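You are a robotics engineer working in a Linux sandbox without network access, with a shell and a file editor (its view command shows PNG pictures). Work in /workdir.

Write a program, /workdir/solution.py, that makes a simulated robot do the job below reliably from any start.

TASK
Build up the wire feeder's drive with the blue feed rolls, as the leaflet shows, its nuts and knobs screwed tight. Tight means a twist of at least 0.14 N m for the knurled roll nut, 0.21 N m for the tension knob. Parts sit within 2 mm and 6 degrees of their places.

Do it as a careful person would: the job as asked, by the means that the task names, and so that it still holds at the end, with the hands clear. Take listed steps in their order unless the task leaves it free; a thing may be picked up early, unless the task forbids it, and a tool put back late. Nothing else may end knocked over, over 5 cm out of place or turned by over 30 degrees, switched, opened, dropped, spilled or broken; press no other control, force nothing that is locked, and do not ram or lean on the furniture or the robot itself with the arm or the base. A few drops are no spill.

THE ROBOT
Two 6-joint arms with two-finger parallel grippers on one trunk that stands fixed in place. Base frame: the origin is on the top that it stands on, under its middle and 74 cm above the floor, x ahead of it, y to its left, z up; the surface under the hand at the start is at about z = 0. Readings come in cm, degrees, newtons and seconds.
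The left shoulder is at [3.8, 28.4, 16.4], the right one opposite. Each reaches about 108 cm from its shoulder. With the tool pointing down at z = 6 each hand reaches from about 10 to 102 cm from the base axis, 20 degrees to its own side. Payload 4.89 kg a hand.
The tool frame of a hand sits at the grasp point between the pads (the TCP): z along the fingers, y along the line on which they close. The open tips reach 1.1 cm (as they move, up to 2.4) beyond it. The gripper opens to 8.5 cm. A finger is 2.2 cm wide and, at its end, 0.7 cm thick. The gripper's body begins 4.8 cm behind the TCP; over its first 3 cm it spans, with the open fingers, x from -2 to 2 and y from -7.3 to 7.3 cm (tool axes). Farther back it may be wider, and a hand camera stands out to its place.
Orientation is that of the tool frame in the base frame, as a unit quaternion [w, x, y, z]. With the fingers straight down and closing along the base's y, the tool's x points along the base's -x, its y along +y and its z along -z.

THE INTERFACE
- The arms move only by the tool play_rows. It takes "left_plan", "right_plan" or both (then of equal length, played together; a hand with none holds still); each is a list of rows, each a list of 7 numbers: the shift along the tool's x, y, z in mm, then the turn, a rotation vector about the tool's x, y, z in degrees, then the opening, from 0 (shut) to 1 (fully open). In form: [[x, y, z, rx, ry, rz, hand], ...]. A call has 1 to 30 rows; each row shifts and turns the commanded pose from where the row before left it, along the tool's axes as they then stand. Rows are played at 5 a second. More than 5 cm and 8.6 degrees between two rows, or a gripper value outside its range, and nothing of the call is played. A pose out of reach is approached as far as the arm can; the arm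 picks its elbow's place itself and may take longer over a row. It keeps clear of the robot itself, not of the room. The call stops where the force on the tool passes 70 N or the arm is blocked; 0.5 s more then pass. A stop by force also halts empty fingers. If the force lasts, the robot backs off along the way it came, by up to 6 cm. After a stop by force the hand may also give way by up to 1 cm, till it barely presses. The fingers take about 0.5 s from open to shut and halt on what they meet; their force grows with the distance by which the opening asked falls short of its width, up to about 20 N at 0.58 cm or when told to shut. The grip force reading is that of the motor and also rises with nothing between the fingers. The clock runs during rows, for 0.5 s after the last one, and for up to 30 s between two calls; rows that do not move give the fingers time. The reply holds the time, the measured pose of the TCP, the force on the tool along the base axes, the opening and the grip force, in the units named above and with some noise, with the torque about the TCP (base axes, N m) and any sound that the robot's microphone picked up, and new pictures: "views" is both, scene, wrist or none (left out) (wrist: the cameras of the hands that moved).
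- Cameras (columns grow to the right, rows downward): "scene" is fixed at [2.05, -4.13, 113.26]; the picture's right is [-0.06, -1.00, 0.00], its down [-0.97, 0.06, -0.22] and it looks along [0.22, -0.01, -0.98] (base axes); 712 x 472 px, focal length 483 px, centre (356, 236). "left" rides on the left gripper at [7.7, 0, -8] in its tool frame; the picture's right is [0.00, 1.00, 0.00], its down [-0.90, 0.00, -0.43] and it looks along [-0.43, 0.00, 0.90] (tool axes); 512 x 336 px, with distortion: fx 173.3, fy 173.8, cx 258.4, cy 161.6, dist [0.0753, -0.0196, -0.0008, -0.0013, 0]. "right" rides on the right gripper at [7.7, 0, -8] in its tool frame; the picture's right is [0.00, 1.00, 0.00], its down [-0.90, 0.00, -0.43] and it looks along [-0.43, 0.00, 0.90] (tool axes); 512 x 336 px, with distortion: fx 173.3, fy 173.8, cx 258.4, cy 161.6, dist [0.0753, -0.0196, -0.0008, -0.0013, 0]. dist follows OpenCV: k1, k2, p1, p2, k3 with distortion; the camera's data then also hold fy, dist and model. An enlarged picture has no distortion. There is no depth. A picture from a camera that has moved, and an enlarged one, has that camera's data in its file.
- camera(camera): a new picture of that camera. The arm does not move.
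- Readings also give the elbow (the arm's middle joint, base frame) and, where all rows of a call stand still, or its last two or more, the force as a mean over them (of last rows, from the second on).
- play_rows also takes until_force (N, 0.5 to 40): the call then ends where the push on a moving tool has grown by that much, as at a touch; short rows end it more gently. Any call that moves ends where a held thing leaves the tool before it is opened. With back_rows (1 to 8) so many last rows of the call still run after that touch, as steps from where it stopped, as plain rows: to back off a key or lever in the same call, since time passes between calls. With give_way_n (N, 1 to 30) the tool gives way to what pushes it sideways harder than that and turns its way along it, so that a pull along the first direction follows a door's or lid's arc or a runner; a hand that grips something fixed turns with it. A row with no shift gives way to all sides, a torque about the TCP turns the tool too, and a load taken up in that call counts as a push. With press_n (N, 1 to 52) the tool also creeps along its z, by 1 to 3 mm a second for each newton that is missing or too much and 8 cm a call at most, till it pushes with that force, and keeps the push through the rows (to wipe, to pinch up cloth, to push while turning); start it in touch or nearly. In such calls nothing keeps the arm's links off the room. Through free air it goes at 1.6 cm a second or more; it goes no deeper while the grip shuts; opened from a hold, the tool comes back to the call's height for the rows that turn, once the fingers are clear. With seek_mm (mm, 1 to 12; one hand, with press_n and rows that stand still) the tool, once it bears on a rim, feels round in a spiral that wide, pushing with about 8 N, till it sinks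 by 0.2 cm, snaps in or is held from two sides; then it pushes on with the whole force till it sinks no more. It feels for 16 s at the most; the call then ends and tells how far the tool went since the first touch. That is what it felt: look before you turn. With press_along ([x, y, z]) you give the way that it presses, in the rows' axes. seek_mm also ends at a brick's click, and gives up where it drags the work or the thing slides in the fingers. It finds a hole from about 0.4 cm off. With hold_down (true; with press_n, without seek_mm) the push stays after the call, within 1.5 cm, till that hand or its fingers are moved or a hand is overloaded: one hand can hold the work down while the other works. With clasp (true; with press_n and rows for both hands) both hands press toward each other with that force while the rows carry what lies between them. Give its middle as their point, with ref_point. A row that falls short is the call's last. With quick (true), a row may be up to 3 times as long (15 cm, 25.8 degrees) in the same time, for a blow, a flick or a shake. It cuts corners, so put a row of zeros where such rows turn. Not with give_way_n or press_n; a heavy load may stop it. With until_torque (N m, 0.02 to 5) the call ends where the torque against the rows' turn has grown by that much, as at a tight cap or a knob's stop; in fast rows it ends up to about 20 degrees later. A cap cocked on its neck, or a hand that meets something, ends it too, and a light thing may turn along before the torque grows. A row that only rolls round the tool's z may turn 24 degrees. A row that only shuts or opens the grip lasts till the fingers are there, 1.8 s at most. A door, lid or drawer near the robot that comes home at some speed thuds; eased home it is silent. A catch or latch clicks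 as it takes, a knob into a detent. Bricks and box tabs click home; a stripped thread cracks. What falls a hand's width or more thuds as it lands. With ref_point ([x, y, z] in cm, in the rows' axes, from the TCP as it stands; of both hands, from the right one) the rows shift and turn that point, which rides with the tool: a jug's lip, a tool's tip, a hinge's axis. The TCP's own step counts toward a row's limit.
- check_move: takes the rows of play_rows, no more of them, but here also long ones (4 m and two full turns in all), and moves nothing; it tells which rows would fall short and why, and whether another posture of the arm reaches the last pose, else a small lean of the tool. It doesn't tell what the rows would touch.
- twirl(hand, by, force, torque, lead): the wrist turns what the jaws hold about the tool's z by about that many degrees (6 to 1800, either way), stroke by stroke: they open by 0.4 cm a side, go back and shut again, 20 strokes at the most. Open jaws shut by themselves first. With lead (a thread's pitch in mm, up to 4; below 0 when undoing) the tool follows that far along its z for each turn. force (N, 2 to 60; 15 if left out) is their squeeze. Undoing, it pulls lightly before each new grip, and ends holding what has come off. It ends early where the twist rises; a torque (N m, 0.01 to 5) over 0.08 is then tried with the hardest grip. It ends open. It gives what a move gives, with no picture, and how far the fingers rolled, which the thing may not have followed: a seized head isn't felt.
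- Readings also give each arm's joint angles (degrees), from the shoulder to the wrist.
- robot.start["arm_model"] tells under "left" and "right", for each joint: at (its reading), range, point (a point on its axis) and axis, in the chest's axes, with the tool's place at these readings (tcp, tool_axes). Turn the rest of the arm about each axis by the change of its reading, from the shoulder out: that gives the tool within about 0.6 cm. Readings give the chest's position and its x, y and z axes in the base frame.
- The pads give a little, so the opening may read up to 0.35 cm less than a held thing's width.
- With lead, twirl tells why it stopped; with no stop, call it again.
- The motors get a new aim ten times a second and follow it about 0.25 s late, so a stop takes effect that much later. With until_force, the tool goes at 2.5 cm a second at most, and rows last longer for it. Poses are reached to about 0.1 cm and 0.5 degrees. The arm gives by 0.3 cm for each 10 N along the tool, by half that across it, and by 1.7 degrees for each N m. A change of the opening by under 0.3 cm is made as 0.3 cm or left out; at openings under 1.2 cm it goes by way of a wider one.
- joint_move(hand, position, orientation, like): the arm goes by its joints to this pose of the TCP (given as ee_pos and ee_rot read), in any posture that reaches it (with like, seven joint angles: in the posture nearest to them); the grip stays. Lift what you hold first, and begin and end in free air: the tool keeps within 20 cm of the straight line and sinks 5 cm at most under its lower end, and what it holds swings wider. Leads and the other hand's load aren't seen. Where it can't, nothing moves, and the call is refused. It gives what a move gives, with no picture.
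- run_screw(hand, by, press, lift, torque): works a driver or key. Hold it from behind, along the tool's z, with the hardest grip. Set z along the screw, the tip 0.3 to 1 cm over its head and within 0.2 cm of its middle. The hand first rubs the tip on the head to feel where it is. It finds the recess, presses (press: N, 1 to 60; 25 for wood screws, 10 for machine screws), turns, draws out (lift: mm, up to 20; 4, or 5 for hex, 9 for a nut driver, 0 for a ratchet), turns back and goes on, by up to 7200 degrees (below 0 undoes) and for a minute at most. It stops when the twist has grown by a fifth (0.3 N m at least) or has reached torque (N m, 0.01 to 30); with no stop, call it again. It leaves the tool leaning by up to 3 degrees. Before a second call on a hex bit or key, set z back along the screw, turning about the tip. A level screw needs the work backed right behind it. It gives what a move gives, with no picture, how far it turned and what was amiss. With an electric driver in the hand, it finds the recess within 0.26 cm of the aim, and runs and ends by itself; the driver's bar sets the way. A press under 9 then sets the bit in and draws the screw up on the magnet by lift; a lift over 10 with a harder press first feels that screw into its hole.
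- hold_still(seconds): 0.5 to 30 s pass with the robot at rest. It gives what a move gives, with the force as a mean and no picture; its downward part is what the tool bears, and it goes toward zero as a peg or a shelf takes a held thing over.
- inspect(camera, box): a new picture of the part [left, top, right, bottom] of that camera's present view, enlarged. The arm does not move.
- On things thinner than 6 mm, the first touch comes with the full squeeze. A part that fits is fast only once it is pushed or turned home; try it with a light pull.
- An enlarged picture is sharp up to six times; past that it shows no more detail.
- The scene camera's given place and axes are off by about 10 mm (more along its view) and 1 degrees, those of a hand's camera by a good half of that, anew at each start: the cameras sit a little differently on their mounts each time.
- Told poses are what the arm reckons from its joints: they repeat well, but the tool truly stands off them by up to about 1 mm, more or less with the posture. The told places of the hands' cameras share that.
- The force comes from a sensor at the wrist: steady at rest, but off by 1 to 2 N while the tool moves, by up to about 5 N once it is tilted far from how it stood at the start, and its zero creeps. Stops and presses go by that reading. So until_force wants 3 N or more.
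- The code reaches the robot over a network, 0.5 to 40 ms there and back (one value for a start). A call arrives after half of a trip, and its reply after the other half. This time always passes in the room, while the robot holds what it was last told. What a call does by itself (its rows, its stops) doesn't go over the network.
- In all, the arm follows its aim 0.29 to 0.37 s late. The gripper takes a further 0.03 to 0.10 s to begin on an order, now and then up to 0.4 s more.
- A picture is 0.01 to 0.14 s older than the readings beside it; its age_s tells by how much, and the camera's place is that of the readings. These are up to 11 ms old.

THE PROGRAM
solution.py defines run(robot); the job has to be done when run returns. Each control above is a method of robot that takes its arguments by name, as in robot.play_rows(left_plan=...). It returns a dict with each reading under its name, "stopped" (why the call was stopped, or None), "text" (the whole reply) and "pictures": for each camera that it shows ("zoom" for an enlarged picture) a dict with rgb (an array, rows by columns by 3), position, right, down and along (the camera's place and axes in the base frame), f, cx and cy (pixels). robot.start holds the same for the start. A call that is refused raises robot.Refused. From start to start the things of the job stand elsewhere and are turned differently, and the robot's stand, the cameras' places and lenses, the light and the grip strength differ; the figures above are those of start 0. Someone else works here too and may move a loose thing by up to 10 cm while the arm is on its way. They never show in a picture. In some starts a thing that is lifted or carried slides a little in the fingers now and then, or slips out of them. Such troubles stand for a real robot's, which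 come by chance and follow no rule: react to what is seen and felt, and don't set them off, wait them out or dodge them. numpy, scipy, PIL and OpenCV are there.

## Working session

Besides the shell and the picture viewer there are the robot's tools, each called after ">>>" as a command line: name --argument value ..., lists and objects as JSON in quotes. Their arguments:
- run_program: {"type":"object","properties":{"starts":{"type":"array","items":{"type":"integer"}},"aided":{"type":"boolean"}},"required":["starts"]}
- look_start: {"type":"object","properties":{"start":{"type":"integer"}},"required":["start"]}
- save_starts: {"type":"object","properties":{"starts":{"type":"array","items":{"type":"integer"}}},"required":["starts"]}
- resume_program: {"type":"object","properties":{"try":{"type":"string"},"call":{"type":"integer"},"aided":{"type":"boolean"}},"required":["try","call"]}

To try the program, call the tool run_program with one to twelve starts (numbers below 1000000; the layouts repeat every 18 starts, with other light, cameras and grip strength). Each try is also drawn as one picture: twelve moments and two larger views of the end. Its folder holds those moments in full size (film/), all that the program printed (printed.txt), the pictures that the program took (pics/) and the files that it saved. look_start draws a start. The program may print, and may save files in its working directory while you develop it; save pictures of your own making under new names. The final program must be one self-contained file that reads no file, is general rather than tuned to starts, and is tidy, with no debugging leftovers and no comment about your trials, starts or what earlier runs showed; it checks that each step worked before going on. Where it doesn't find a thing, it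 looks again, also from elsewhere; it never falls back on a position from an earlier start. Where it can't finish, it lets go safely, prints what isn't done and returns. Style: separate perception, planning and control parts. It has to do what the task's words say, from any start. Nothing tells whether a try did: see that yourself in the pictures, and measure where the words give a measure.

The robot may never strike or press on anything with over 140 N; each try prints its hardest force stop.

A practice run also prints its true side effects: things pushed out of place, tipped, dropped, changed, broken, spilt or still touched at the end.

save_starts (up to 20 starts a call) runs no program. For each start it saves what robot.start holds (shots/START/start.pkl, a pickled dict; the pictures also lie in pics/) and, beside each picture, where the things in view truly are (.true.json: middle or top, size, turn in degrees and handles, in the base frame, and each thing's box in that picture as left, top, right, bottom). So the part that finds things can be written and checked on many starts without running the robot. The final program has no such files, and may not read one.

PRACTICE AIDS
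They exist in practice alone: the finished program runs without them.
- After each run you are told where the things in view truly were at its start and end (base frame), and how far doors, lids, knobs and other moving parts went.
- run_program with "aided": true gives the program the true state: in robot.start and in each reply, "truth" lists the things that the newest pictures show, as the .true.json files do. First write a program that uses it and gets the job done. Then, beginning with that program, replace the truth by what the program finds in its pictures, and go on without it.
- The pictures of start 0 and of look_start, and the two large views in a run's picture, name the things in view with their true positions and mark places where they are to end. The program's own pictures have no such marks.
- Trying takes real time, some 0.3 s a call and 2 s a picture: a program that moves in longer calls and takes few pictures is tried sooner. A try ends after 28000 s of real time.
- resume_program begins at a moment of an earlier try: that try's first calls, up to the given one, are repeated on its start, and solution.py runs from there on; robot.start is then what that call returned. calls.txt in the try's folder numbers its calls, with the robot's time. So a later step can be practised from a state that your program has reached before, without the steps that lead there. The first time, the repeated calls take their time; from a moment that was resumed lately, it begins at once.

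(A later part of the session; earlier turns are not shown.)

```bash
cd /workdir; cat src/g_job.py
```

```text
# ======================================================================================
# The job
# ======================================================================================

ATTEMPTS = 12
WIDE = [85, 0, 427, 224]                # the box of a hand camera's view that the fingers leave free


@dataclass
class Step:
    """One part to be fitted: its seat in the base's frame, and the height of the pin it goes on."""
    kind: Kind
    seat: np.ndarray
    pin_top: float


def meshing_yaw(pinion_yaw, post):
    """The turn at which a gear on a post meets the pinion's teeth with its gaps."""
    towards = math.degrees(math.atan2(post[1] - SHAFT[1], post[0] - SHAFT[0]))
    return towards + 180 - wrap(pinion_yaw - towards, 20) * 18 / 24 + 7.5


def leaflet_steps():
    """The steps in the leaflet's order."""
    def at(place, z, yaw=0.0):
        return shift(*place, z) @ turn(z=yaw)

    return ([Step(PINION, at(SHAFT, DECK), 7.6)]
            + [Step(GEAR, at(post, DECK), 8.45) for post in POSTS]
            + [Step(GUIDE, at(np.mean(DOWELS, 0), DECK, 90), 6.11)]
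            + [Step(BLUE_ROLL, at(post, 6.2), 8.45) for post in POSTS]
            + [Step(NUT, at(post, 7.7), 8.45) for post in POSTS]
            + [Step(ARM, at(np.mean(pins, 0), DECK, -90), 8.82) for pins in zip(PIVOTS, STUDS)]
            + [Step(KNOB, at(stud, 8.0), 8.82) for stud in STUDS])


class Scout:
    """Moves the cameras about to keep the picture of the bench up to date."""

    def __init__(self, robot):
        self.bench, link = Bench(), Link(robot)
        self.hands = [Hand(link, side, self.bench) for side in ("right", "left")]
        self.hand, self.shaft = self.hands[1], None
        self.leads = []                 # blobs that have turned up
        self.missed = {}                # where a part of a kind was last looked for in vain
        self.before = {}                # each hand's pictures of the base since the last step

    def use(self, hand):
        """Brings one hand to work, with the other out of its way."""
        if hand is not self.hand:
            self.hand.swing(PARKED)
            self.hand = hand
            if hand.arm.heading(hand.aim) * hand.arm.side > 90:
                hand.swing(READY)
            if hand.base_pose is not None:
                self.bench.rebase(hand.base_pose)

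    def get_bearings(self):
        """Finds the base and the leaflet, calibrates both cameras, and finds the parts."""
        for hand in self.hands:
            hand.rise(max(0.1, 36 - hand.aim[2, 3]))
        self.use(self.hands[0])
        for nudge in (0, 4, -4):
            views = list(self.overlook([(28, 2, 0), (44, 20, 0), (44, -2, 0), (44, -24, 0)], nudge))
            self.bench.base, self.bench.leaflet = find_base(views), find_leaflet(views)
            if self.bench.base and self.bench.leaflet:
                self.bench.wall = find_wall(views, self.bench.leaflet)
                if self.measure_base():
                    break
        else:
            raise Failure("the feeder's base and the leaflet were not both made out")
        views += self.survey()
        self.use(self.hands[1])
        if not any(self.measure_base(turned) for turned in (0, 15, -15)):
            raise Failure("the second camera did not make out the feeder's base")
        views += self.survey()
        self.bench.leaflet = find_leaflet(views) or self.bench.leaflet
        self.bench.wall = find_wall(views, self.bench.leaflet)
        self.bench.open_spots = find_open_spots(views)
        self.note_base()

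    def overlook(self, places, nudge):
        """Wide pictures from high places; their y and yaw count towards the hand's own side."""
        hand, side = self.hand, self.hand.arm.side
        for x, y, yaw in places:
            with contextlib.suppress(NoWay):
                hand.travel(hanging(x + nudge, side * (y + nudge), 34, side * yaw), FULL_GAP)
                view = hand.snap(WIDE)
                if hand.camera.tint is None:
                    hand.camera.tint = bench_tint([view])
                yield view

    def survey(self, nudge=0):
        """Scans the bench from above, and gives the wide pictures."""
        views = []
        for view in self.overlook([(28, -2, 0), (27, -30, 0), (22, -18, -170), (46, 2, 0), (46, 33, 0)], nudge):
            self.scan(view)
            views.append(view)
        return views

    def measure_base(self, turned=0):
        """Calibrates the present hand's camera on the base, and tells whether that worked."""
        hand, rough, views, guesses, shaft_views = self.hand, self.bench.base.pose, [], [], []
        hand.camera.mount, centre = np.eye(4), apply(rough, [1.5, 0, 8])
        heading = hand.arm.heading(hanging(*centre)) + turned
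        for roll, behind, z in ((-135, 0, 16), (-90, 6, 14), (-30, 0, 16), (30, 6, 14), (90, 0, 16), (135, 6, 14)):
            hand.travel(hanging(*centre[:2], z, heading + roll) @ shift(-behind), FULL_GAP)
            views.append(hand.view(centre, 8))
            guesses.append(match_pins(views[-1], half_turns(rough)))
            if behind and self.shaft is None:
                shaft_views.append(hand.view(apply(guesses[-1], [*SHAFT, 7.4]), 1))
        hand.base_pose = calibrate(views, guesses)
        if hand.base_pose is not None:
            self.bench.rebase(hand.base_pose)
            if self.shaft is None:
                self.shaft = shaft_yaw(shaft_views, hand.base_pose)
        return hand.base_pose is not None

    def scan(self, wide, focus=None):
        """Updates the loose things from a picture. New things, and those near a focus, are
        recognised in close pictures, which are given by thing."""
        bench, fixed, sights = self.bench, self.hand.planner.fixed, {}
        hidden = wide.cover([*fixed, *wide.blockers], 2)
        for thing in list(bench.loose):
            shown = wide.cover([thing])
            if (wide.shows(wide.project(thing.middle), 12) and hidden[shown].mean() < 0.4
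                    and wide.colours["bench"][shown & ~hidden].mean() > 0.85):
                bench.loose.remove(thing)
        for blob in find_blobs(wide, fixed):
            known = next((thing for thing in bench.loose
                          if wide.cover([thing], 0.4 * wide.scale(blob.point))[wide.index(blob.point)]), None)
            if known and (known in sights or focus is None or span(blob.point, focus) > 11
                          or blob.colour != known.kind.colour and known.kind.colour not in ("pale", "dark")):
                continue
            view = self.hand.view(blob.point, 4.6 if blob.colour == "yellow" else 3.8)
            score, thing = recognise(view, blob, fixed)
            if score > LIKELY:
                bench.loose = [other for other in bench.loose if span(other.middle, thing.middle) > 2.4]
                bench.loose.append(thing)
                sights[thing] = view
                if not known:
                    self.leads.append(Blob(blob.colour, thing.middle, thing.kind if score > SURE else None))
        self.leads += find_blobs(wide, fixed + bench.loose)
        return sights

    def scan_around(self, point, radius, height, eyes=()):
        self.hand.look_at(point, height, eyes)
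        return self.scan(self.hand.view(point, radius), point)

    def searches(self, point):
        """Looks ever farther afield, and yields after each look."""
        eyes = []
        for radius, height in ((12, 16), (22, 26), (22, 26), (22, 22)):
            with contextlib.suppress(NoWay):
                self.scan_around(np.r_[point[:2], 1.0], radius, height, eyes[1:])
                eyes.append(apply(self.hand.pose, CAMERA_PLACE))
                yield
        for nudge in (0, 4):
            for hand in sorted(self.hands, key=lambda hand: hand is not self.hand):
                self.use(hand)
                self.survey(nudge)
                yield

    def effort(self, hand, point, shunned):
        distance = span(point, hand.arm.base)
        return (30 * (hand.planner.ease(point) < 0.2) + 8 * (distance > 80) + 200 * (distance > 100)
                + distance / 10 + 6 * (hand is not self.hand) + 45 * shunned.count(hand))

    def use_for(self, point, shunned):
        self.use(min(self.hands, key=lambda hand: self.effort(hand, point, shunned)))

    def find(self, kind, seat, shunned):
        """Finds the handiest part of a kind; gives it and close pictures of it."""
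        def cost(thing):
            return min(self.effort(hand, thing.middle, shunned) for hand in self.hands) + span(thing.middle, seat) / 3

        self.leads = []
        while any(thing.kind is kind for thing in self.bench.loose):
            expected = min((thing for thing in self.bench.loose if thing.kind is kind), key=cost)
            self.use_for(expected.middle, shunned)
            self.note_base()
            for thing, view in self.scan_around(expected.middle, 11, 13).items():
                if thing.kind is kind and span(thing.middle, expected.middle) < 3:
                    return thing, [view]
            if expected in self.bench.loose:
                self.bench.loose.remove(expected)
            self.missed[kind] = expected.middle
        return self.search(kind, self.missed.get(kind, seat), shunned)

    def find_fallen(self, kind, point, shunned):
        """Finds a part that has fallen, or been let go, near a point."""
        self.leads = []
        self.bench.loose = [thing for thing in self.bench.loose
                            if thing.kind is not kind or span(thing.middle, point) > 1]
        if point[2] > DECK - 0.5 and self.bench.over_deck(point, 14):
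            self.use(self.hand if self.hand in self.before else next(iter(self.before)))
            places = find_changes(self.watch_base(), self.before[self.hand], self.bench.base)
            self.leads = [Blob(kind.colour, place, None if order else kind) for order, place in enumerate(places)]
        return self.search(kind, point, shunned)

    def search(self, kind, point, shunned):
        """Follows up what turns up around a point until a part is found, however it lies. The more
        doubtful a lead, the more looks are taken first."""
        def doubt(lead):
            if lead.kind:
                return 0 if lead.kind is kind else 6
            return 1 if lead.colour == kind.colour else 3 if {lead.colour, kind.colour} == {"pale", "dark"} else 5

        tried = []
        for looks, _ in enumerate(itertools.chain([None], self.searches(point))):
            for lead in sorted(self.leads, key=lambda lead: (doubt(lead), span(lead.point, point))):
                if doubt(lead) <= looks and all(np.linalg.norm(lead.point - other) > 1.5 for other in tried):
                    tried.append(lead.point)
                    found = self.examine(kind, lead.point, shunned)
                    if found:
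                        return found
        raise Failure(f"no {kind.name} was found")

    def examine(self, kind, point, shunned):
        """Looks at a place from three sides for a part; gives it and the pictures, or None."""
        self.use_for(point, shunned)
        floor = DECK if self.bench.over_deck(point, 0.5) and point[2] > 3.5 else 0.0
        views = []
        for _ in range(3):
            with contextlib.suppress(NoWay):
                self.hand.look_at(point, 13 + floor, [view.eye for view in views])
                views.append(self.hand.view(point, kind.solid.size + 1.8))
        if views:
            score, pose = resolve(views, kind, point, floor, [self.bench.base, *self.bench.fitted])
            if score > POSSIBLE:
                part = Thing(kind.solid, pose, kind)
                self.bench.loose = [thing for thing in self.bench.loose
                                    if part.clearance(thing.middle[None]) > 0.4] + [part]
                return part, views
        return None

    def watch_base(self, detail=None):
        """Pictures of the whole deck from three set places, and close ones of a detail if given."""
        base, views, close = self.bench.base.pose, [], []
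        places = [(5, 6), (5, -6), (13, 0)]
        for x, y in places:
            self.hand.travel(base @ hanging(x, y, 19), FULL_GAP)
            views.append(self.hand.view(apply(base, [1.5, 0, DECK]), 10.5))
            if detail is not None:
                close.append(self.hand.view(detail, 4))
        return views if detail is None else (views, close)

    def note_base(self):
        if self.hand not in self.before:
            self.before[self.hand] = self.watch_base()


class Fitter:
    """Carries out the leaflet's steps."""

    def __init__(self, robot):
        self.scout = Scout(robot)
        self.bench, self.steps = self.scout.bench, leaflet_steps()

    @property
    def hand(self):
        return self.scout.hand

    def work(self):
        self.scout.get_bearings()
        while self.steps:
            self.carry_out(self.steps[0])
            self.steps.pop(0)
        self.square_pinion()

    def seat_of(self, step):
        """The pose in which a step's part is to end."""
        base, yaw = self.bench.base.pose, 0.0
        if step.kind is PINION:
            yaw = self.scout.shaft - 30
        elif step.kind is GEAR:
            yaw = meshing_yaw(yaw_of(inverse(base) @ self.bench.fitted[0].pose), step.seat[:2, 3])
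        return base @ step.seat @ turn(z=yaw)

    def carry_out(self, step):
        """Fits one part, finding it and turning it over again as often as that takes."""
        kind, last_seen, shunned = step.kind, None, []
        for _ in range(ATTEMPTS):
            self.bench.cramped = False
            try:
                if last_seen is None:
                    part, sights = self.scout.find(kind, self.seat_of(step)[:3, 3], shunned)
                else:
                    part, sights = self.scout.find_fallen(kind, last_seen, shunned)
                    last_seen = part.middle
                self.bench.cramped = len(shunned) > 1
                handling = self.take(part, sights, step)
                last_seen, shunned = apply(handling.goal, kind.solid.middle), []
                if not handling.fits:
                    self.hand.set_down(handling.goal)
                elif self.fit(step, handling.goal) and self.confirm(step):
                    return
            except Mishap as mishap:
                print(f"Another try at the {kind.name}: {mishap}.")
                shunned += [self.hand] * isinstance(mishap, NoWay)
                last_seen = self.recover(mishap, last_seen)
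                if (isinstance(mishap, Dropped) and not kind.thread
                        and span(last_seen, self.seat_of(step)[:3, 3]) < 4 and self.confirm(step)):
                    return
            if self.hand.load:
                last_seen = self.set_aside()
        raise Failure(f"the {kind.name} could not be fitted")

    def take(self, part, sights, step):
        """Takes a part in the best way that the arm can, and gives that way."""
        planner, kind, seat = self.hand.planner, step.kind, self.seat_of(step)

        def seats(grasp):
            if not kind.thread:
                return [seat @ turn(z=yaw) for yaw in range(0, 360, kind.period or 15)]
            spare = STROKE_START - self.hand.arm.posture(seat @ grasp.tool).roll
            return [raised(seat, kind.thread.travel) @ turn(z=spare)]

        for handlings in ([] if self.bench.cramped else planner.fittings(part, seats), planner.regrasps(part)):
            for handling in itertools.islice(handlings, 10):
                with contextlib.suppress(NoWay):
                    self.hand.take(part, handling.grasp, sights)
                    return handling
        raise NoWay("no way to take it")

    def fit(self, step, goal):
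        """Brings the held part to its seat and lets go; tells whether it got there."""
        hand, thread = self.hand, step.kind.thread
        tool = goal @ inverse(hand.load.pose)
        above = raised(tool, step.pin_top - goal[2, 3])
        hand.travel(raised(above, 1.0))
        if hand.slide() > 0.1:
            raise Mishap("it has slid in the fingers")
        for attempt in range(3):
            hand.move(raised(above, 0.6))
            hand.move(raised(above, 0.25))
            if hand.start_thread(tool, attempt > 0) if thread else hand.push_home(tool):
                break
            hand.rise(above[2, 3] + 1.0 - hand.aim[2, 3])
            hand.travel(raised(above, 1.0))
            if not thread:
                return False
        else:
            return False
        if not thread:
            hand.let_go(RELEASE_MARGIN)
        elif hand.screw_tight(step.kind, self.seat_of(step)) < thread.needed:
            raise Failure(f"the {step.kind.name} is not tight")
        return True

    def confirm(self, step):
        """Looks whether a step's part sits on its seat, and counts it as fitted if so."""
        kind, seat, bench = step.kind, self.seat_of(step), self.bench
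        views, close = self.scout.watch_base(apply(seat, kind.solid.middle))
        poses = [seat @ spin for spin in spins(kind)] if kind.round else [seat]
        shifts = grid(around(0.1, 0.1), around(0.1, 0.1), around(1.0, 0.1))
        score, pose = best_fit(close, kind.solid, poses, shifts, UPRIGHT, [bench.base, *bench.fitted], 0.04)
        if score * kind.weight < SEATED or np.linalg.norm(pose[:3, 3] - seat[:3, 3]) > 0.25:
            return False
        bench.fitted.append(Thing(kind.solid, placed(pose, seat[:3, 3]), kind))
        self.scout.before = {self.hand: views}
        return True

    def square_pinion(self):
        """Turns the pinion back if the work has nudged it round within its play on the shaft."""
        bench, step = self.bench, leaflet_steps()[0]
        bench.cramped = True
        for _ in range(4):
            bench.fitted = [thing for thing in bench.fitted if thing.kind is not PINION]
            if not self.confirm(step):
                raise Failure("the drive pinion is not seen on its seat")
            pinion = bench.fitted[-1]
            angle = wrap(yaw_of(self.seat_of(step)) - yaw_of(pinion.pose), PINION.period)
            if abs(angle) < 4:
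                return
            for grasp in itertools.islice(self.hand.planner.grasps_in_place(pinion), 1):
                try:
                    self.hand.turn_in_place(pinion, grasp, angle)
                except Mishap as mishap:
                    self.recover(mishap, None)
        raise Failure("the drive pinion is not square on its shaft")

    def recover(self, mishap, last_seen):
        """Frees the hand after a mishap; gives the place where the part may now lie any way."""
        hand = self.hand
        if isinstance(mishap, Dropped):
            last_seen, hand.load = hand.pose[:3, 3], None
            hand.grip(min(FULL_GAP, hand.gap + 0.8))
        if not isinstance(mishap, NoWay):
            hand.rise(4)
        return last_seen

    def set_aside(self):
        """Sets the held part down in the open, and gives the place."""
        hand, load = self.hand, self.hand.load
        part = Thing(load.kind.solid, hand.pose @ load.pose, load.kind)
        try:
            for goal in itertools.islice(hand.planner.settings_down(part, load.grasp, hand.aim), 12):
                with contextlib.suppress(NoWay):
                    hand.set_down(goal)
                    return goal[:3, 3]
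        except Dropped as mishap:
            return self.recover(mishap, None)
        raise Failure(f"there is no place to set the {load.kind.name} down")

    def withdraw(self):
        """Leaves the hands empty and clear; a held part is set down, in the open if that can be done."""
        hand = self.hand
        if hand.load:
                self.set_aside()
        if hand.load:
            with contextlib.suppress(Mishap):
                hand.touch(raised(hand.aim, -hand.aim[2, 3]), 4, 0.5)
            hand.let_go(OPENING_MARGIN)
        elif hand.opening == 0:
            hand.let_go(OPENING_MARGIN)
        with contextlib.suppress(Mishap):
            hand.swing(READY)


def run(robot):
    """Does the job, or stops safely and tells what is left undone."""
    fitter = Fitter(robot)
    try:
        fitter.work()
        print("The drive is built up, with its nuts and knobs tight.")
    except Exception as reason:
        print(f"Stopped: {reason}.")
        for step in fitter.steps:
            print(f"Not done: {step.kind.name}.")
    fitter.withdraw()
```

```bash
cd /workdir; cat src/e_planning.py
```

```text
# ======================================================================================
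# Planning
# ======================================================================================

UPPER_ARM, FOREARM, WRIST_OFFSET, WRIST_BAR, TOOL_LENGTH = 42.5, 39.2, 13.8, 10.0, 24.2
ROLL_LIMIT, ROW_TURN, MOST_LEAN, CEILING = 168.0, 8.0, 68.0, 42.0
PARKED, READY = 150, 20                 # headings of an arm that is out of the way, and at work
OPENING_MARGIN, RELEASE_MARGIN, HOVER = 1.3, 0.7, 4.0
MIDFIELD = (32, 0)                      # a place over which either wrist can turn freely


class Bench:
    """Where everything is believed to be."""

    def __init__(self):
        self.base = self.leaflet = self.wall = None
        self.fitted, self.loose, self.open_spots = [], [], np.zeros((0, 2))
        self.mast, self.parked = Thing(MAST, np.eye(4)), {}
        self.cramped = False            # whether a hemmed-in part calls for narrower margins

    def margin(self, thing):
        """The extra distance to keep from a thing."""
        if self.cramped:
            return -0.5 if thing in self.loose else -0.15
        return 1.2 if thing is self.leaflet else 0.0

    @property
    def opening_margin(self):
        return RELEASE_MARGIN if self.cramped else OPENING_MARGIN

    def fixed(self, arm):
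        """All but the loose things, for one arm at work and the other parked."""
        found = filter(None, (self.base, self.leaflet, self.wall))
        return [self.mast, self.parked[-arm.side], *found, *self.fitted]

    def rebase(self, pose):
        """Takes over one hand's measure of the base's pose."""
        change = pose @ inverse(self.base.pose)
        for thing in (self.base, *self.fitted):
            thing.pose = change @ thing.pose

    def over_deck(self, point, margin=0.0):
        local = apply(inverse(self.base.pose), [point])
        return Prism(DECK_OUTLINE, -99, 99).distance(local)[0] < margin

    def carrying_height(self):
        return max((kind.height for kind in KINDS
                    if kind is not GUIDE or all(t.kind is not GUIDE for t in self.fitted))) + 0.7


@dataclass
class Posture:
    heading: float
    roll: float
    links: np.ndarray                   # points along the forearm and the wrist


class Arm:
    """The kinematics of an arm with its elbow up."""

    def __init__(self, base):
        self.base, self.side = base, int(np.sign(base[1]))

    def heading(self, tool):
        offset = tool[:3, 3] - TOOL_LENGTH * tool[:3, 2] - self.base
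        swing = math.asin(min(1.0, WRIST_OFFSET / math.hypot(*offset[:2])))
        return math.degrees(math.atan2(offset[1], offset[0]) + self.side * swing)

    def posture(self, tool):
        """How the arm stands with its tool at a pose."""
        heading, along = self.heading(tool), tool[:3, 2]
        ahead, left = turn(z=heading)[:3, :2].T
        wrist, bar = tool[:3, 3] - TOOL_LENGTH * along, unit(np.cross(along, left))
        roll = math.degrees(math.atan2(along @ np.cross(bar, tool[:3, 0]), -bar @ tool[:3, 0]))
        joint = wrist - WRIST_BAR * bar
        forward, rise = (joint - self.base) @ ahead, joint[2] - self.base[2]
        reach = math.hypot(forward, rise)
        pitch = math.atan2(rise, forward) + math.acos(np.clip(
            (UPPER_ARM ** 2 + reach ** 2 - FOREARM ** 2) / (2 * UPPER_ARM * reach), -1, 1))
        elbow = self.base + UPPER_ARM * (math.cos(pitch) * ahead + math.sin(pitch) * UP)
        end = self.base + forward * ahead + rise * UP
        links = np.vstack([np.linspace(elbow, end, 9), np.linspace(end, joint, 4), np.linspace(joint, wrist, 3)])
        return Posture(heading, roll, links)

    def reaches(self, posture):
        end = posture.links[8] - self.base
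        return (abs(posture.roll) < ROLL_LIMIT and np.linalg.norm(end) < 79.5
                and end @ turn(z=posture.heading)[:3, 0] > (11.8 if end[2] > 9 else 14.0))

    def wound_yaw(self, tool):
        """The tool's yaw, counted on past half a turn as the wrist has it."""
        posture = self.posture(tool)
        near = posture.heading + posture.roll
        return near + wrap(yaw_of(tool) - near)

    def body(self, heading, parked=False):
        return Thing(shoulder(self.side, parked), shift(*self.base[:2]) @ turn(z=heading))

    def swung(self, heading):
        """A pose high over the bench, with the arm swung outwards to a heading."""
        frame = shift(*self.base[:2]) @ turn(z=self.side * heading)
        return frame @ hanging(38, -self.side * WRIST_OFFSET, 36)


@dataclass
class Grasp:
    """A way to hold a part at one of its sites."""
    site: Site
    tool: np.ndarray                    # the tool's pose in the part's frame
    cost: float

    def resembles(self, other):
        return np.linalg.norm(untwist(inverse(self.tool) @ other.tool)[3:]) < 14


@dataclass
class Handling:
    """A way to take a part, and its pose where it is then fitted or set down."""
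    grasp: Grasp
    goal: np.ndarray
    fits: bool


def rank_of(kind, up):
    """How many times a part must be turned over, given which way is up in its frame."""
    height = abs(up[2]) if kind.reversible else up[2]
    return 0 if height > 0.7 else 1 if height > -0.87 else 2


def grip_pose(site, closing, along, depth, aside=0.0):
    """The tool's pose in a part's frame, with the fingertips a depth past a site's point."""
    pose = shift(*site.point)
    pose[:3, :3] = np.c_[np.cross(closing, along), closing, along]
    return pose @ shift(aside, 0, depth - fingertip(site.width))


def swing_to(start, end, share=1.0):
    """The shortest turn of one direction towards another."""
    axis = np.cross(start, end) + [1e-9, 0, 0]
    return turn(*unit(axis) * share * math.degrees(math.acos(np.clip(start @ end, -1, 1))))


def lean_of(tool):
    return 180 - tilt_of(tool)


def retreat(tool):
    """The poses through which the tool leaves a grasp: back along the fingers, and up."""
    return [tool @ shift(z=-HOVER), raised(tool @ shift(z=-HOVER), 3.0)]


class Planner:
    """Plans one arm's paths, viewpoints and grasps among the things on the bench."""

    def __init__(self, arm, bench):
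        self.arm, self.bench = arm, bench
        bench.parked[arm.side] = arm.body(PARKED * arm.side, parked=True)

    @property
    def fixed(self):
        return self.bench.fixed(self.arm)

    def room(self, tool, gap, load=None, skip=None, most=2.5):
        """The least clearance of arm, gripper and load (points in the tool's frame) at a pose."""
        posture = self.arm.posture(tool)
        if not self.arm.reaches(posture):
            return -1.0
        points, radii = gripper_balls(round(gap, 1))
        least = min(most, 3 * (apply(tool, points)[:, 2] - radii).min(), posture.links[:, 2].min() - 7)
        if load is not None:
            points, radii = np.vstack([points, load]), np.r_[radii, np.zeros(len(load))]
        points = apply(tool, points)
        least = self.arm.body(posture.heading).clearance(points, radii, least)
        points, radii = np.vstack([points, posture.links]), np.r_[radii, np.full(len(posture.links), 6.3)]
        for thing in (*self.fixed, *self.bench.loose):
            if thing is not skip and least > 0:
                least = thing.clearance(points, radii + self.bench.margin(thing), least)
        return least

    # ---- paths ----

    def track(self, start, goal, via, pivot, step):
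        """Level poses from start to goal by way of a point, turning the way the wrist can: all
        along, or at that point if it is a pivot."""
        first, last = self.arm.wound_yaw(start), self.arm.wound_yaw(goal)
        plain = turn(z=-first) @ start
        lean = untwist(inverse(plain) @ turn(z=-last) @ goal)[3:]
        turning = abs(last - first) + np.linalg.norm(lean)
        stages = [(*start[:2, 3], 0), (*via, 0 if pivot else 0.5), (*via, 1 if pivot else 0.5), (*goal[:2, 3], 1)]
        places = [stages[0]]
        for a, b in zip(stages, stages[1:]):
            count = math.ceil(max(span(a, b) / step, (b[2] - a[2]) * turning / ROW_TURN))
            places += list(np.linspace(a, b, count + 1)[1:])
        return [placed(turn(z=first + share * (last - first)) @ plain @ turn(*share * lean), [x, y, 0])
                for x, y, share in places]

    def lift(self, track, lowest, gap, load, step):
        """A track raised to clear everything, without dips, and by how much it is short of the
        room wanted; None if it is blocked."""
        points = gripper_balls(round(gap, 1))[0]
        points = points if load is None else np.vstack([points, load])
        margin, needed = 1.5, []
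        for pose in track:
            floor, best = max(lowest, self.bench.carrying_height() - apply(pose, points)[:, 2].min()), None
            for z in floor + np.r_[0:8:0.8, 8:CEILING - floor:3]:
                room = self.room(raised(pose, z), gap, load, most=margin)
                if best is None or room > best[0] + 0.1 or room >= margin:
                    best = room, z
                if room >= margin:
                    break
            if needed and best[0] < 0.3:
                return None
            needed.append(best[1])
        needed = np.minimum(np.maximum.accumulate(needed), np.maximum.accumulate(needed[::-1])[::-1])
        apart = np.abs(np.subtract.outer(*[np.arange(len(track))] * 2))
        path = list(map(raised, track, np.max(needed - (apart - 1).clip(0) * step, axis=1)))
        least = min((self.room(pose, gap, load, most=margin) for pose in path[1:]), default=margin)
        return (path, margin - least) if least >= 0.3 else None

    def routes(self, start, goal, gap, load, step):
        """Clear paths, the roomiest, lowest and shortest first."""
        ends = start[2, 3], goal[2, 3]
        middle, course = (start[:2, 3] + goal[:2, 3]) / 2, goal[:2, 3] - start[:2, 3]
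        across = unit(course[::-1] * [1, -1] + 1e-6)
        sideways = [middle + aside * across for aside in (8, -8, 18, -18)]
        pivots = [middle, start[:2, 3], goal[:2, 3], *sideways, MIDFIELD]
        found = []
        for vias, pivot, bearable in (([middle], False, 4), (sideways, False, 25), (pivots, True, np.inf)):
            for via in vias:
                lifted = self.lift(self.track(start, goal, via, pivot, step), min(ends), gap, load, step)
                if lifted:
                    path, short = lifted
                    climb = max(pose[2, 3] for pose in path) - max(*ends, 13)
                    found.append((climb + span(via, middle) / 3 + 50 * short, path + [goal]))
            found.sort(key=lambda entry: entry[0])
            while found and found[0][0] < bearable:
                yield found.pop(0)[1]

    def ways_upright(self, start, gap, load):
        """Clear paths on which a leaning tool comes upright as it rises."""
        outwards = unit((start[:3, 3] - self.arm.base) * [1, 1, 0])
        for up, out in itertools.product((4, 8, 14), (0, 6, -6, 12)):
            path = [placed(swing_to(start[:3, 2], -UP, share) @ start,
                           start[:3, 3] + share ** 0.5 * up * UP + share * out * outwards)
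                    for share in np.linspace(0.1, 1, 10)]
            if all(self.room(pose, gap, load) > 0.3 for pose in path[1:]):
                yield path

    # ---- viewpoints ----

    def lookouts(self, point, height, present, eyes=()):
        """Poses with a free, steep view of a point, from another side than any of the eyes."""
        offsets = [(7, 0), (2, 0), (-3, 0), (11, 0), (7, 8), (7, -8), (0, 9), (0, -9), (5, 16), (5, -16)]
        options = []
        for offset, extra, yaw in itertools.product(offsets, (0, 6, 14, 22), range(0, 360, 30)):
            tool = hanging(*point[:2], height + extra, yaw_of(present) + yaw) @ shift(*-np.array(offset))
            sight = unit(apply(tool, CAMERA_PLACE) - point)
            if all(sight @ unit(eye - point) < 0.88 for eye in eyes):
                turning = abs(self.arm.wound_yaw(tool) - self.arm.wound_yaw(present))
                options.append((turning / 120 + math.degrees(math.acos(sight[2])) / 12 + extra / 5, tool))
        marks = point + level(circle(1.8, corners=6), 0)
        screens = [thing for thing in self.fixed
                   if thing is self.bench.leaflet or not self.bench.over_deck(point, 0.5)]
        for _, tool in sorted(options, key=lambda option: option[0]):
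            eye, body = apply(tool, CAMERA_PLACE), self.arm.body(self.arm.heading(tool))
            if (self.room(tool, FULL_GAP) > 2
                    and sum(thing.hides(marks, eye).sum() for thing in (body, *screens)) <= 1):
                yield tool

    # ---- grasps ----

    def ease(self, point):
        """The share of the yaws with which the upright tool gets down to a point."""
        tools = (hanging(*point[:2], max(point[2], 1) + 4, yaw) for yaw in range(0, 360, 45))
        return np.mean([self.room(tool, 4.0, most=1.0) > 0.3
                        and self.arm.reaches(self.arm.posture(raised(tool, -3))) for tool in tools])

    def can_take(self, part, grasp):
        """Whether the open gripper gets to a grasp, and touches the part with its pads alone."""
        width, tool = grasp.site.width, part.pose @ grasp.tool
        opening = width + self.bench.opening_margin
        for gap, back in ((width + 0.2, 0), (opening, 0), (opening, 1.5), (opening, HOVER)):
            pose = tool @ shift(z=-back)
            points, radii = gripper_balls(round(gap, 1))
            if (self.room(pose, gap, skip=part) < 0.3
                    or part.clearance(apply(pose, points), radii) < (0.02 if gap < opening else 0.1)):
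                return False
        return True

    def fitting_grasps(self, part):
        for site in part.kind.sites[:part.kind.fitting]:
            for closing, (less, aside) in itertools.product(site.closing, [(0, 0), (0.2, 0)]):
                yield Grasp(site, grip_pose(site, closing, -UP, site.depth - less, aside), 400 * less)

    def fittings(self, part, seats):
        """Ways to take a part and bring it to one of its seat poses, the least turning first."""
        @functools.lru_cache(maxsize=None)
        def seat_room(width, x, y, z, yaw):
            return self.room(hanging(x, y, z, yaw), width + RELEASE_MARGIN, skip=part)

        options = []
        for grasp in self.fitting_grasps(part):
            tool = part.pose @ grasp.tool
            if lean_of(tool) < MOST_LEAN and self.room(tool, grasp.site.width, skip=part) > 0:
                crowding = 100 * (1.2 - self.room(tool, grasp.site.width + OPENING_MARGIN, skip=part, most=1.2))
                choices = []
                for seat in seats(grasp):
                    goal = seat @ grasp.tool
                    room = seat_room(grasp.site.width, *np.round(goal[:3, 3], 2), round(yaw_of(goal) / 3) * 3)
                    if room > 0.12:
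                        turning = abs(self.arm.wound_yaw(goal) - self.arm.wound_yaw(tool))
                        roll = abs(self.arm.posture(tool).roll)
                        cost = grasp.cost + crowding + turning + roll / 2 + 5 * max(0, roll - 155)
                        choices.append((cost + 400 * max(0, 0.5 - room), grasp, seat))
                options += sorted(choices, key=lambda choice: choice[0])[:1]
        given = []
        for _, grasp, seat in sorted(options, key=lambda option: option[0]):
            if not any(map(grasp.resembles, given)) and self.can_take(part, grasp):
                given.append(grasp)
                yield Handling(grasp, seat, True)

    def grasps_in_place(self, part):
        """Shallow grasps with one side of the pads, for a part that sits among others."""
        site = part.kind.sites[0]
        for closing, aside in itertools.product(site.closing, (0.7, -0.7)):
            grasp = Grasp(site, grip_pose(site, closing, -UP, 0.0, aside), 0.0)
            if self.can_take(part, grasp):
                yield grasp

    def any_grasps(self, part):
        """Grasps from all sides, also shallow ones with a corner of the pads."""
        up = part.pose[2, :3]
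        for order, site in enumerate(part.kind.sites):
            for closing in (axis for axis in site.closing if abs(axis @ up) < 0.75):
                steepest = -unit(up - closing * (closing @ up))
                for lean in np.arange(-65, 66, 5 if len(site.closing) < 8 else 65 / 6):
                    along = apply(turn(*lean * closing), steepest)
                    if math.degrees(math.acos(np.clip(-along @ up, -1, 1))) < MOST_LEAN:
                        for share, aside in itertools.product((1, 0.6, 0.3), (0, -0.4, 0.4, -0.75, 0.75)):
                            cost = 30 * (1 - share) + 20 * abs(aside) + 8 * min(order, 5) + 40 * abs(closing @ up)
                            yield Grasp(site, grip_pose(site, closing, along, site.depth * share, aside), cost)

    @staticmethod
    def releases(kind, grasp):
        """Orientations in which a held part can be let go: their rank, a cost and the orientation."""
        back = -grasp.tool[:3, 2]
        for rest in (np.eye(4), *kind.rests):
            up = rest[2, :3]
            if kind.round:
                up = np.r_[unit(back[:2] + 1e-9) * np.linalg.norm(up[:2]), up[2]]
            for up in [up, up * [1, 1, -1] if kind.round else -up][:1 + kind.reversible]:
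                rank, angle = rank_of(kind, up), math.degrees(math.acos(np.clip(up @ back, -1, 1)))
                tilt = np.clip(angle - 30, 0, kind.leeway if rank == 0 else 8)
                if angle - tilt < MOST_LEAN:
                    leaning = apply(swing_to(up, back, tilt / max(angle, 1e-6)), up)
                    yield rank, angle - tilt / 2, swing_to(leaning, UP)

    def release_pose(self, kind, grasp, orientation):
        """The part's pose over the origin with the gripper just off the bench; None if far up."""
        pose = kind.resting(orientation, 0, 0)
        points, radii = gripper_balls(round(grasp.site.width, 1))
        lift = max(0.0, 0.2 - (apply(pose @ grasp.tool, points)[:, 2] - radii).min())
        return raised(pose, lift) if lift < 0.4 else None

    def can_right(self, part, pose):
        """Whether the tool could lean over to the top end of a part that was laid on its side."""
        if rank_of(part.kind, pose[2, :3]) != 1:
            return True
        top = unit(pose[:3, 2] * [1, 1, 0])
        tool = shift(*apply(pose, part.solid.middle)[:2], 3.0)
        along, across = -unit(1.2 * top + UP), np.cross(UP, top)
        for closing in (across, -across):
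            tool[:3, :3] = np.c_[np.cross(closing, along), closing, along]
            if all(self.room(stage, 5.0, skip=part) > 0.3 for stage in (tool, *retreat(tool))):
                return True
        return False

    def free_places(self, part, grasp, pose, near):
        """A release pose moved to open spots of the bench that the hand can serve."""
        others = [t for t in (*self.fixed, *self.bench.loose) if t is not part]
        gap, spots = grasp.site.width + OPENING_MARGIN, []

        def berth(thing):
            return 0.0 if thing.kind else 3.0 if thing is self.bench.base else 8.0

        for spot in level(self.bench.open_spots, 1):
            if 34 < span(spot, self.arm.base) < 70:
                space = min(thing.clearance(spot[None], berth(thing), 12.0) for thing in others)
                if space > 5:
                    spots.append((span(spot, near[:3, 3]) + span(spot, self.bench.base.middle) / 2 - 5 * space, spot))
        spots = (spot for _, spot in sorted(spots, key=lambda entry: entry[0]) if self.ease(spot) > 0.7)
        for spot in itertools.islice(spots, 25):
            goals = [shift(*spot[:2]) @ turn(z=yaw) @ pose for yaw in range(0, 360, 30)]
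            goals.sort(key=lambda goal: abs(self.arm.wound_yaw(goal @ grasp.tool) - self.arm.wound_yaw(near)))
            for goal in goals:
                tool = goal @ grasp.tool
                if (all(self.room(pose, gap, skip=part) > 0.3 for pose in (tool, *retreat(tool), raised(tool, 9)))
                        and self.can_right(part, goal)):
                    yield goal

    def regrasps(self, part):
        """Ways to take a part and set it down in the open, as near to upright as can be."""
        present, options = rank_of(part.kind, part.pose[2, :3]), []
        for grasp in self.any_grasps(part):
            lean = lean_of(part.pose @ grasp.tool)
            options += [(200 * rank + grasp.cost + max(lean, cost) + (lean + cost) / 4, grasp, orientation)
                        for rank, cost, orientation in self.releases(part.kind, grasp) if rank <= present]
        given = []
        for _, grasp, orientation in sorted(options, key=lambda option: option[0]):
            pose = None if any(map(grasp.resembles, given)) else self.release_pose(part.kind, grasp, orientation)
            if pose is not None and self.can_take(part, grasp):
                given.append(grasp)
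                goal = next(self.free_places(part, grasp, pose, part.pose @ grasp.tool), None)
                if goal is not None:
                    yield Handling(grasp, goal, False)

    def settings_down(self, part, grasp, near):
        """Poses in which a part that is held already can be set down."""
        for _, _, orientation in sorted(self.releases(part.kind, grasp), key=lambda entry: entry[:2]):
            pose = self.release_pose(part.kind, grasp, orientation)
            if pose is not None:
                yield from self.free_places(part, grasp, pose, near)
```

```bash
cd /workdir; cat src/f_control.py; cat dev/rs.py dev/t6.py
```

```text
# ======================================================================================
# Control
# ======================================================================================

STROKE, STROKE_START = 300, 150         # the wrist's roll in screwing
STILL = np.zeros(6)


class Mishap(Exception):
    """Something went wrong that another try may mend."""


class NoWay(Mishap):
    """No clear path or grasp was found; nothing has moved."""


class Dropped(Mishap):
    """The part left the fingers."""


class Failure(Exception):
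    """The job cannot go on."""


class Link:
    """The robot, and its latest readings."""

    def __init__(self, robot):
        self.robot, self.readings = robot, robot.start


@dataclass
class Load:
    """A part in the hand: its pose in the tool's frame, and how it looked when it was taken."""
    kind: Kind
    grasp: Grasp
    pose: np.ndarray
    window: list
    picture: View
    pictured: Thing


def rows_along(start, poses, step):
    """The shifts and turns, each in the tool's axes, that lead through poses."""
    rows = []
    for pose in poses:
        first, spin = start, untwist(inverse(start) @ pose)[3:]
        course = pose[:3, 3] - first[:3, 3]
        count = math.ceil(max(np.linalg.norm(course) / step, np.linalg.norm(spin) / (ROW_TURN + 0.3), 1e-6))
        for share in np.arange(1, count + 1) / count:
            here = placed(first @ turn(*share * spin), first[:3, 3] + share * course)
            rows.append(untwist(inverse(start) @ here))
            start = here
    return rows


class Hand:
    """One arm with its gripper and camera."""

    def __init__(self, link, side, bench):
        self.link, self.side, self.bench = link, side, bench
        self.arm = Arm(np.add(link.readings["arm_model"][side]["point"][0], link.readings["chest position"]))
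        self.planner, self.camera = Planner(self.arm, bench), Camera()
        self.aim, self.opening, self.load = self.pose, FULL_GAP, None
        self.base_pose, self.barred = None, []

    def reading(self, name):
        return self.link.readings[f"{self.side}_{name}"]

    @property
    def pose(self):
        pose = shift(*self.reading("ee_pos"))
        pose[:3, :3] = Rotation.from_quat(np.roll(self.reading("ee_rot"), -1)).as_matrix()
        return pose

    @property
    def gap(self):
        return self.reading("finger_gap")

    # ---- moving ----

    def plan(self, rows):
        return {f"{self.side}_plan": [[*map(float, row * [10, 10, 10, 1, 1, 1]), float(self.opening / FULL_GAP)]
                                      for row in rows]}

    def play(self, rows, trust=0.5, **options):
        """Plays rows and tells why they were stopped, if so. The aim, which is the pose commanded
        so far, is drawn towards the measured pose by a share, the trust."""
        for first in range(0, len(rows), 30):
            batch = rows[first:first + 30]
            reply = self.link.readings = self.link.robot.play_rows(**self.plan(batch), **options)
            for row in batch:
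                self.aim = self.aim @ twist(row)
            share = 1.0 if reply["stopped"] or "press_n" in options else trust
            self.aim = self.aim @ twist(share * untwist(inverse(self.aim) @ self.pose))
            if self.load and (self.gap < 0.6 * self.load.grasp.site.width
                              or "left the tool" in (reply["stopped"] or "")):
                raise Dropped("it left the fingers")
            if reply["stopped"]:
                return reply["stopped"]
        return None

    def move(self, *poses, step=4.5, **options):
        """Moves through poses in free air."""
        stopped = self.play(rows_along(self.aim, poses, step), **options)
        if stopped and not options and not self.bench.over_deck(self.pose[:3, 3], 2):
            self.barred.append(self.pose[:3, 3])
        if stopped or np.linalg.norm(self.pose[:3, 3] - poses[-1][:3, 3]) > 0.6:
            raise Mishap(stopped or "the arm fell short")

    def in_reach(self, poses):
        rows = [untwist(inverse(a) @ b) for a, b in zip([self.aim, *poses], poses)]
        try:
            return "fall short" not in self.link.robot.check_move(**self.plan(rows))["text"]
        except self.link.robot.Refused:
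            return False

    def travel(self, goal, opening=None, onward=()):
        """Goes to a pose around the things in the way, if it and those onward can be reached."""
        if self.load:
            gap, load, step = self.load.grasp.site.width, apply(self.load.pose, self.load.kind.skin), 2.5
        else:
            gap, load, step = max(self.gap, opening or 0), None, 4.5
        for path in itertools.islice(self.planner.routes(self.aim, goal, gap, load, step), 2):
            if (all(np.linalg.norm(pose[:3, 3] - spot) > 4 for pose in path[2:] for spot in self.barred)
                    and self.in_reach([*path[:-2][::1 + len(path) // 24], *path[-2:], *onward])):
                if path[0][2, 3] > self.aim[2, 3] + 0.5:
                    self.move(path[0], step=step)
                self.opening = opening or self.opening
                return self.move(*path[1:], step=step + 0.3)
        if lean_of(self.aim) < 5:
            raise NoWay("no clear path")
        for path in self.planner.ways_upright(self.aim, gap, load):
            if self.in_reach(path):
                self.move(*path, step=step)
                return self.travel(goal, opening, onward)
        raise NoWay("no clear path")

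    def rise(self, height):
        """Goes straight up by a height, or as far as it can."""
        self.play(rows_along(self.aim, [raised(self.aim, min(height, 1.0))], 0.5)
                  + rows_along(raised(self.aim, min(height, 1.0)), [raised(self.aim, height)], 3.0), trust=0.8)

    def swing(self, heading):
        """Swings the raised arm outwards or inwards to a heading."""
        present = self.arm.heading(self.aim) * self.arm.side
        if present < 90:
            present = min(max(present, -10), 50)
            self.travel(self.arm.swung(present), FULL_GAP)
        headings = np.linspace(present, heading, 2 + int(abs(heading - present) / 15))
        self.move(*map(self.arm.swung, headings))

    def grip(self, opening):
        self.opening = opening
        self.play([STILL], trust=0)

    def feel(self, rows=()):
        """Plays rows, rests, and gives the force and the torque on the tool."""
        self.play([*rows, STILL, STILL, STILL], trust=0)
        return np.array(self.reading("contact_force")), np.array(self.reading("moment"))

    def touch(self, goal, force=8, step=0.2):
        """Goes slowly towards a pose and tells whether it met something on the way."""
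        return bool(self.play(rows_along(self.aim, [goal], step), trust=0, until_force=force))

    # ---- seeing ----

    def snap(self, window):
        box = [int(round(edge)) for edge in window]
        picture = self.link.robot.inspect(camera=self.side, box=box)["pictures"]["zoom"]
        return View(picture, self.camera, [Thing(fingers(round(max(self.gap, 0), 1)), self.pose),
                                           self.arm.body(self.arm.heading(self.pose))])

    def window(self, point, radius):
        """The box of the camera's view that shows a radius around a point, as far as it can."""
        local = apply(inverse(self.camera.mount), CAMERA_AXES @ (apply(inverse(self.pose), point) - CAMERA_PLACE))
        slope = local[:2] / local[2]
        pixel = CENTRE + FOCAL * slope * (1 + 0.06 * min(slope @ slope, 2))
        half = FRAME / FRAME[1] * np.clip(FOCAL * radius / local[2], 28, 115)
        pixel = np.clip(pixel, half, FRAME - half)
        return [*(pixel - half), *(pixel + half)]

    def view(self, point, radius):
        return self.snap(self.window(point, radius))

    def look_at(self, point, height, eyes=()):
        """Goes to a place from which a point shows."""
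        for tool in itertools.islice(self.planner.lookouts(point, height, self.aim, eyes), 12):
            try:
                return self.travel(tool, FULL_GAP)
            except NoWay:
                continue
        raise NoWay("no place to look from")

    def slide(self):
        """How far the held part has moved in the fingers, as the camera sees it."""
        return displacement(self.snap(self.load.window), self.load.picture, self.load.pictured)

    # ---- handling parts ----

    def close_on(self, tool, width):
        """Goes down to a pose from just behind it, and grips a part there."""
        self.move(tool @ shift(z=-2), until_force=8)
        self.move(tool @ shift(z=-0.6), until_force=8)
        self.move(tool, step=0.3, until_force=8)
        self.grip(0)
        if not width - 0.4 < self.gap < width + 0.15:
            self.grip(min(FULL_GAP, max(width, self.gap) + self.bench.opening_margin))
            raise Mishap("the fingers did not close on it")

    def take(self, part, grasp, sights):
        """Closes on a part after a last look at it from just above, and lifts it a little."""
        kind, width, tool = part.kind, grasp.site.width, part.pose @ grasp.tool
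        self.travel(tool @ shift(z=-HOVER), width + self.bench.opening_margin, [tool, *retreat(tool)])
        view = self.view(part.middle, part.solid.size + 0.8)
        standing = tilt_of(part.pose) < 0.1
        blockers = [self.bench.base, *self.bench.fitted]
        pose = refine([*sights, view], part.solid, part.pose, FLAT if standing else FREE, 0.15, blockers)
        now, earlier = (agreement(views, part.solid, pose, slack=0.03, blockers=blockers)[0]
                        for views in ([view], sights))
        if now < 0.45 * earlier or np.linalg.norm(apply(pose, part.solid.middle) - part.middle) > 0.4:
            raise Mishap("it is no longer where it was")
        if not kind.period:
            pose = pose @ turn(z=yaw_of(inverse(pose) @ part.pose))
        self.close_on(pose @ grasp.tool, width)
        hold = inverse(self.pose) @ pose
        hold = shift(y=-apply(hold, grasp.site.point)[1]) @ hold
        self.bench.loose.remove(part)
        held = Thing(kind.solid, self.pose @ hold)
        window = self.window(held.middle, kind.solid.size + 1.2)
        self.load = Load(kind, grasp, hold, window, self.snap(window), held)
        self.rise(1.5 if lean_of(tool) < 3 else 0.6)
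        if lean_of(tool) >= 3:
            self.play(rows_along(self.aim, [self.aim @ shift(z=-HOVER)], 1.5))

    def turn_in_place(self, part, grasp, angle):
        """Turns a seated part about its axis, unless it resists."""
        tool, width = part.pose @ grasp.tool, grasp.site.width
        self.travel(tool @ shift(z=-HOVER), width + self.bench.opening_margin, [tool])
        self.close_on(tool, width)
        hold = inverse(part.pose) @ self.aim
        poses = [part.pose @ turn(z=share * angle) @ hold for share in np.linspace(0, 1, 9)]
        self.play(rows_along(self.aim, poses, 0.2), trust=0, until_torque=0.1)
        self.let_go(RELEASE_MARGIN)

    def let_go(self, margin):
        """Opens the fingers and draws them back along themselves."""
        self.load = None
        self.grip(min(FULL_GAP, max(self.gap, 0) + margin))
        self.play(rows_along(self.aim, [self.aim @ shift(z=-1)], 0.4))
        self.play(rows_along(self.aim, [self.aim @ shift(z=-3)], 1.5))

    def set_down(self, goal):
        """Sets the held part down on the bench."""
        tool = goal @ self.load.grasp.tool
        self.travel(raised(tool, 2.0), onward=[tool, *retreat(tool)])
        if self.touch(raised(tool, -0.3), 4):
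            self.play(rows_along(self.aim, [raised(self.aim, 0.03)], 0.2), trust=0)
        self.let_go(OPENING_MARGIN)

    def push_home(self, tool):
        """Lowers the held part onto its pin, and tells whether it has come down to its seat."""
        def home():
            return self.pose[2, 3] - tool[2, 3] < 0.15

        self.touch(raised(tool, -0.2))
        rocking = [np.array([0, 0, 0, 0, 0, 2.0 * way]) for way in (1, 1, 1, -1, -1, -1, -1, -1, -1, 1, 1, 1)]
        remedies = 2 * [([STILL] * 3, {"seek_mm": 3}), (rocking, {})]
        while True:
            height = self.pose[2, 3]
            self.play([STILL] * 3, press_n=10)
            if home() or not remedies:
                return home()
            if self.pose[2, 3] > height - 0.2:
                rows, options = remedies.pop(0)
                self.play(rows, press_n=10, **options)

    # ---- screwing ----

    def roll(self):
        return self.arm.posture(self.pose).roll

    def stroke(self, thread):
        """Turns along the thread as far as the wrist goes; tells whether the twist rose."""
        count = int(min(STROKE, self.roll() + STROKE_START + 6) / 12)
        row = np.array([0, 0, thread.pitch / 30, 0, 0, 12])
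        return bool(self.play([row] * count, trust=0, until_torque=0.08))

    def start_thread(self, tool, seek):
        """Sets the held part on its thread and turns it in; tells whether it holds a light pull."""
        self.touch(raised(tool, -0.3), 5, 0.1)
        self.play([STILL] * 3, press_n=8, **({"seek_mm": 2.5} if seek else {}))
        self.play([np.array([0, 0, 0.08, 0, 0, 0])], trust=0)
        self.stroke(self.load.kind.thread)
        self.feel([np.array([0, 0, -0.15, 0, 0, 0])])
        rest = self.aim
        fast = self.touch(raised(rest, 0.7), 5, 0.07)
        if fast:
            self.play(rows_along(self.aim, [rest], 0.1), trust=0)
        return fast

    def take_again(self, kind, centre):
        """Lets go of a threaded part, rolls back and grips it anew; gives the torque's zero."""
        self.grip(2 * np.linalg.norm(kind.solid.points[:, :2], axis=1).max() + 0.65)
        back = 60 * int((STROKE_START + 12 - self.roll()) / 60)
        goal = hanging(*centre, yaw_of(self.pose) + back)
        self.play([np.array([0, 0, 0, 0, 0, -20.0])] * (back // 20), trust=0.3)
        self.move(goal)
        zero = self.feel()[1][2]
        self.grip(0)
        if self.gap < kind.sites[0].width - 0.4:
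            raise Dropped("it is no longer on its thread")
        return zero

    def tighten(self, thread, zero):
        """Turns on in small steps and gives the most twist that was felt at rest."""
        most, idle = 0.0, 0
        while most < thread.aimed and idle < 10 and self.roll() > 3 - ROLL_LIMIT:
            felt = self.feel([np.array([0, 0, 0, 0, 0, 3.0 if most < 0.1 else 1.5])])[1][2] - zero
            most, idle = max(most, felt), 0 if felt > most + 0.005 else idle + 1
        return most

    def screw_tight(self, kind, seat):
        """Screws a part that has caught its thread down to its seat; gives the twist reached."""
        self.load, thread, most = None, kind.thread, 0.0
        centre = apply(seat, [0, 0, thread.tips + fingertip(kind.sites[0].width)])
        for _ in range(16):
            zero = self.take_again(kind, centre)
            if self.stroke(thread):
                most = max(most, self.tighten(thread, zero))
                if most > 1.25 * thread.needed:
                    break
        self.let_go(RELEASE_MARGIN + 0.3 * (kind is KNOB))
        return most
from cat import *
R=pickle.load(open('/tmp/resolves.pkl','rb'))
POS={109,116,126,134,142,152,155,159,170,171,175,188,211,219,229,240,247,253,261,271,281,291,295}
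for i,r in enumerate(R):
    k=KN[r['name']]; r['kind']=k; r['i']=i
    r['pos']= i in POS or bool(r['t'] and np.linalg.norm(apply(r['pose'],k.solid.middle)-r['t']['centre'])<.35)
def views(r): return [unpack(d) for d in r['V']]
def crop(v,im,m,k,rad):
    u=(v.project(m)+.5)*k; s=int(rad*v.scale(m)*k)
    return cv2.resize(cv2.getRectSubPix(im,(2*s,2*s),tuple(map(float,u))),(300,300),interpolation=cv2.INTER_AREA)
def show(ids,poses=None,raw=True):
    rows=[]
    for j,i in enumerate(ids):
        r=R[i]; k=r['kind']; pose=r['pose'] if poses is None else poses[j]; m=apply(pose,k.solid.middle); V=views(r); row=[]
        for v in V:
            if raw: row.append(crop(v,cv2.resize(v.rgb,None,fx=2,fy=2,interpolation=cv2.INTER_CUBIC),m,2,k.solid.size+.5))
            row.append(crop(v,overlay(v,[(k.solid,pose)],2,things(r['bl'])),m,2,k.solid.size+.5))
        row+=[np.zeros((300,300,3),np.uint8)]*((6 if raw else 3)-len(row))
        row=np.hstack(row); cv2.putText(row,str(i),(3,15),0,.5,(255,255,0)); rows.append(row)
    Image.fromarray(np.vstack(rows)).save('/workdir/out/a.png')
from rs import *
cv2.setNumThreads(1)
ids=[20,32,88]+[r['i'] for r in R if r['pos'] and tilt_of(r['pose'])>10]+[r['i'] for r in R if not r['pos'] and (r['kind'] is not ARM or r['i']%4==0)]
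for i in ids:
    r=R[i]; t0=time.time(); s,p=resolve(views(r),r['kind'],r['p'],r['fl'],things(r['bl'])); k=r['kind']
    print(i,k.name.split()[-1],r['pos'],'%.2f'%s,'tilt %.0f/%.0f'%(tilt_of(p),tilt_of(r['pose'])),'d %.1f'%np.linalg.norm(apply(p,k.solid.middle)-apply(r['pose'],k.solid.middle)),'%.0fs'%(time.time()-t0),flush=True)
```

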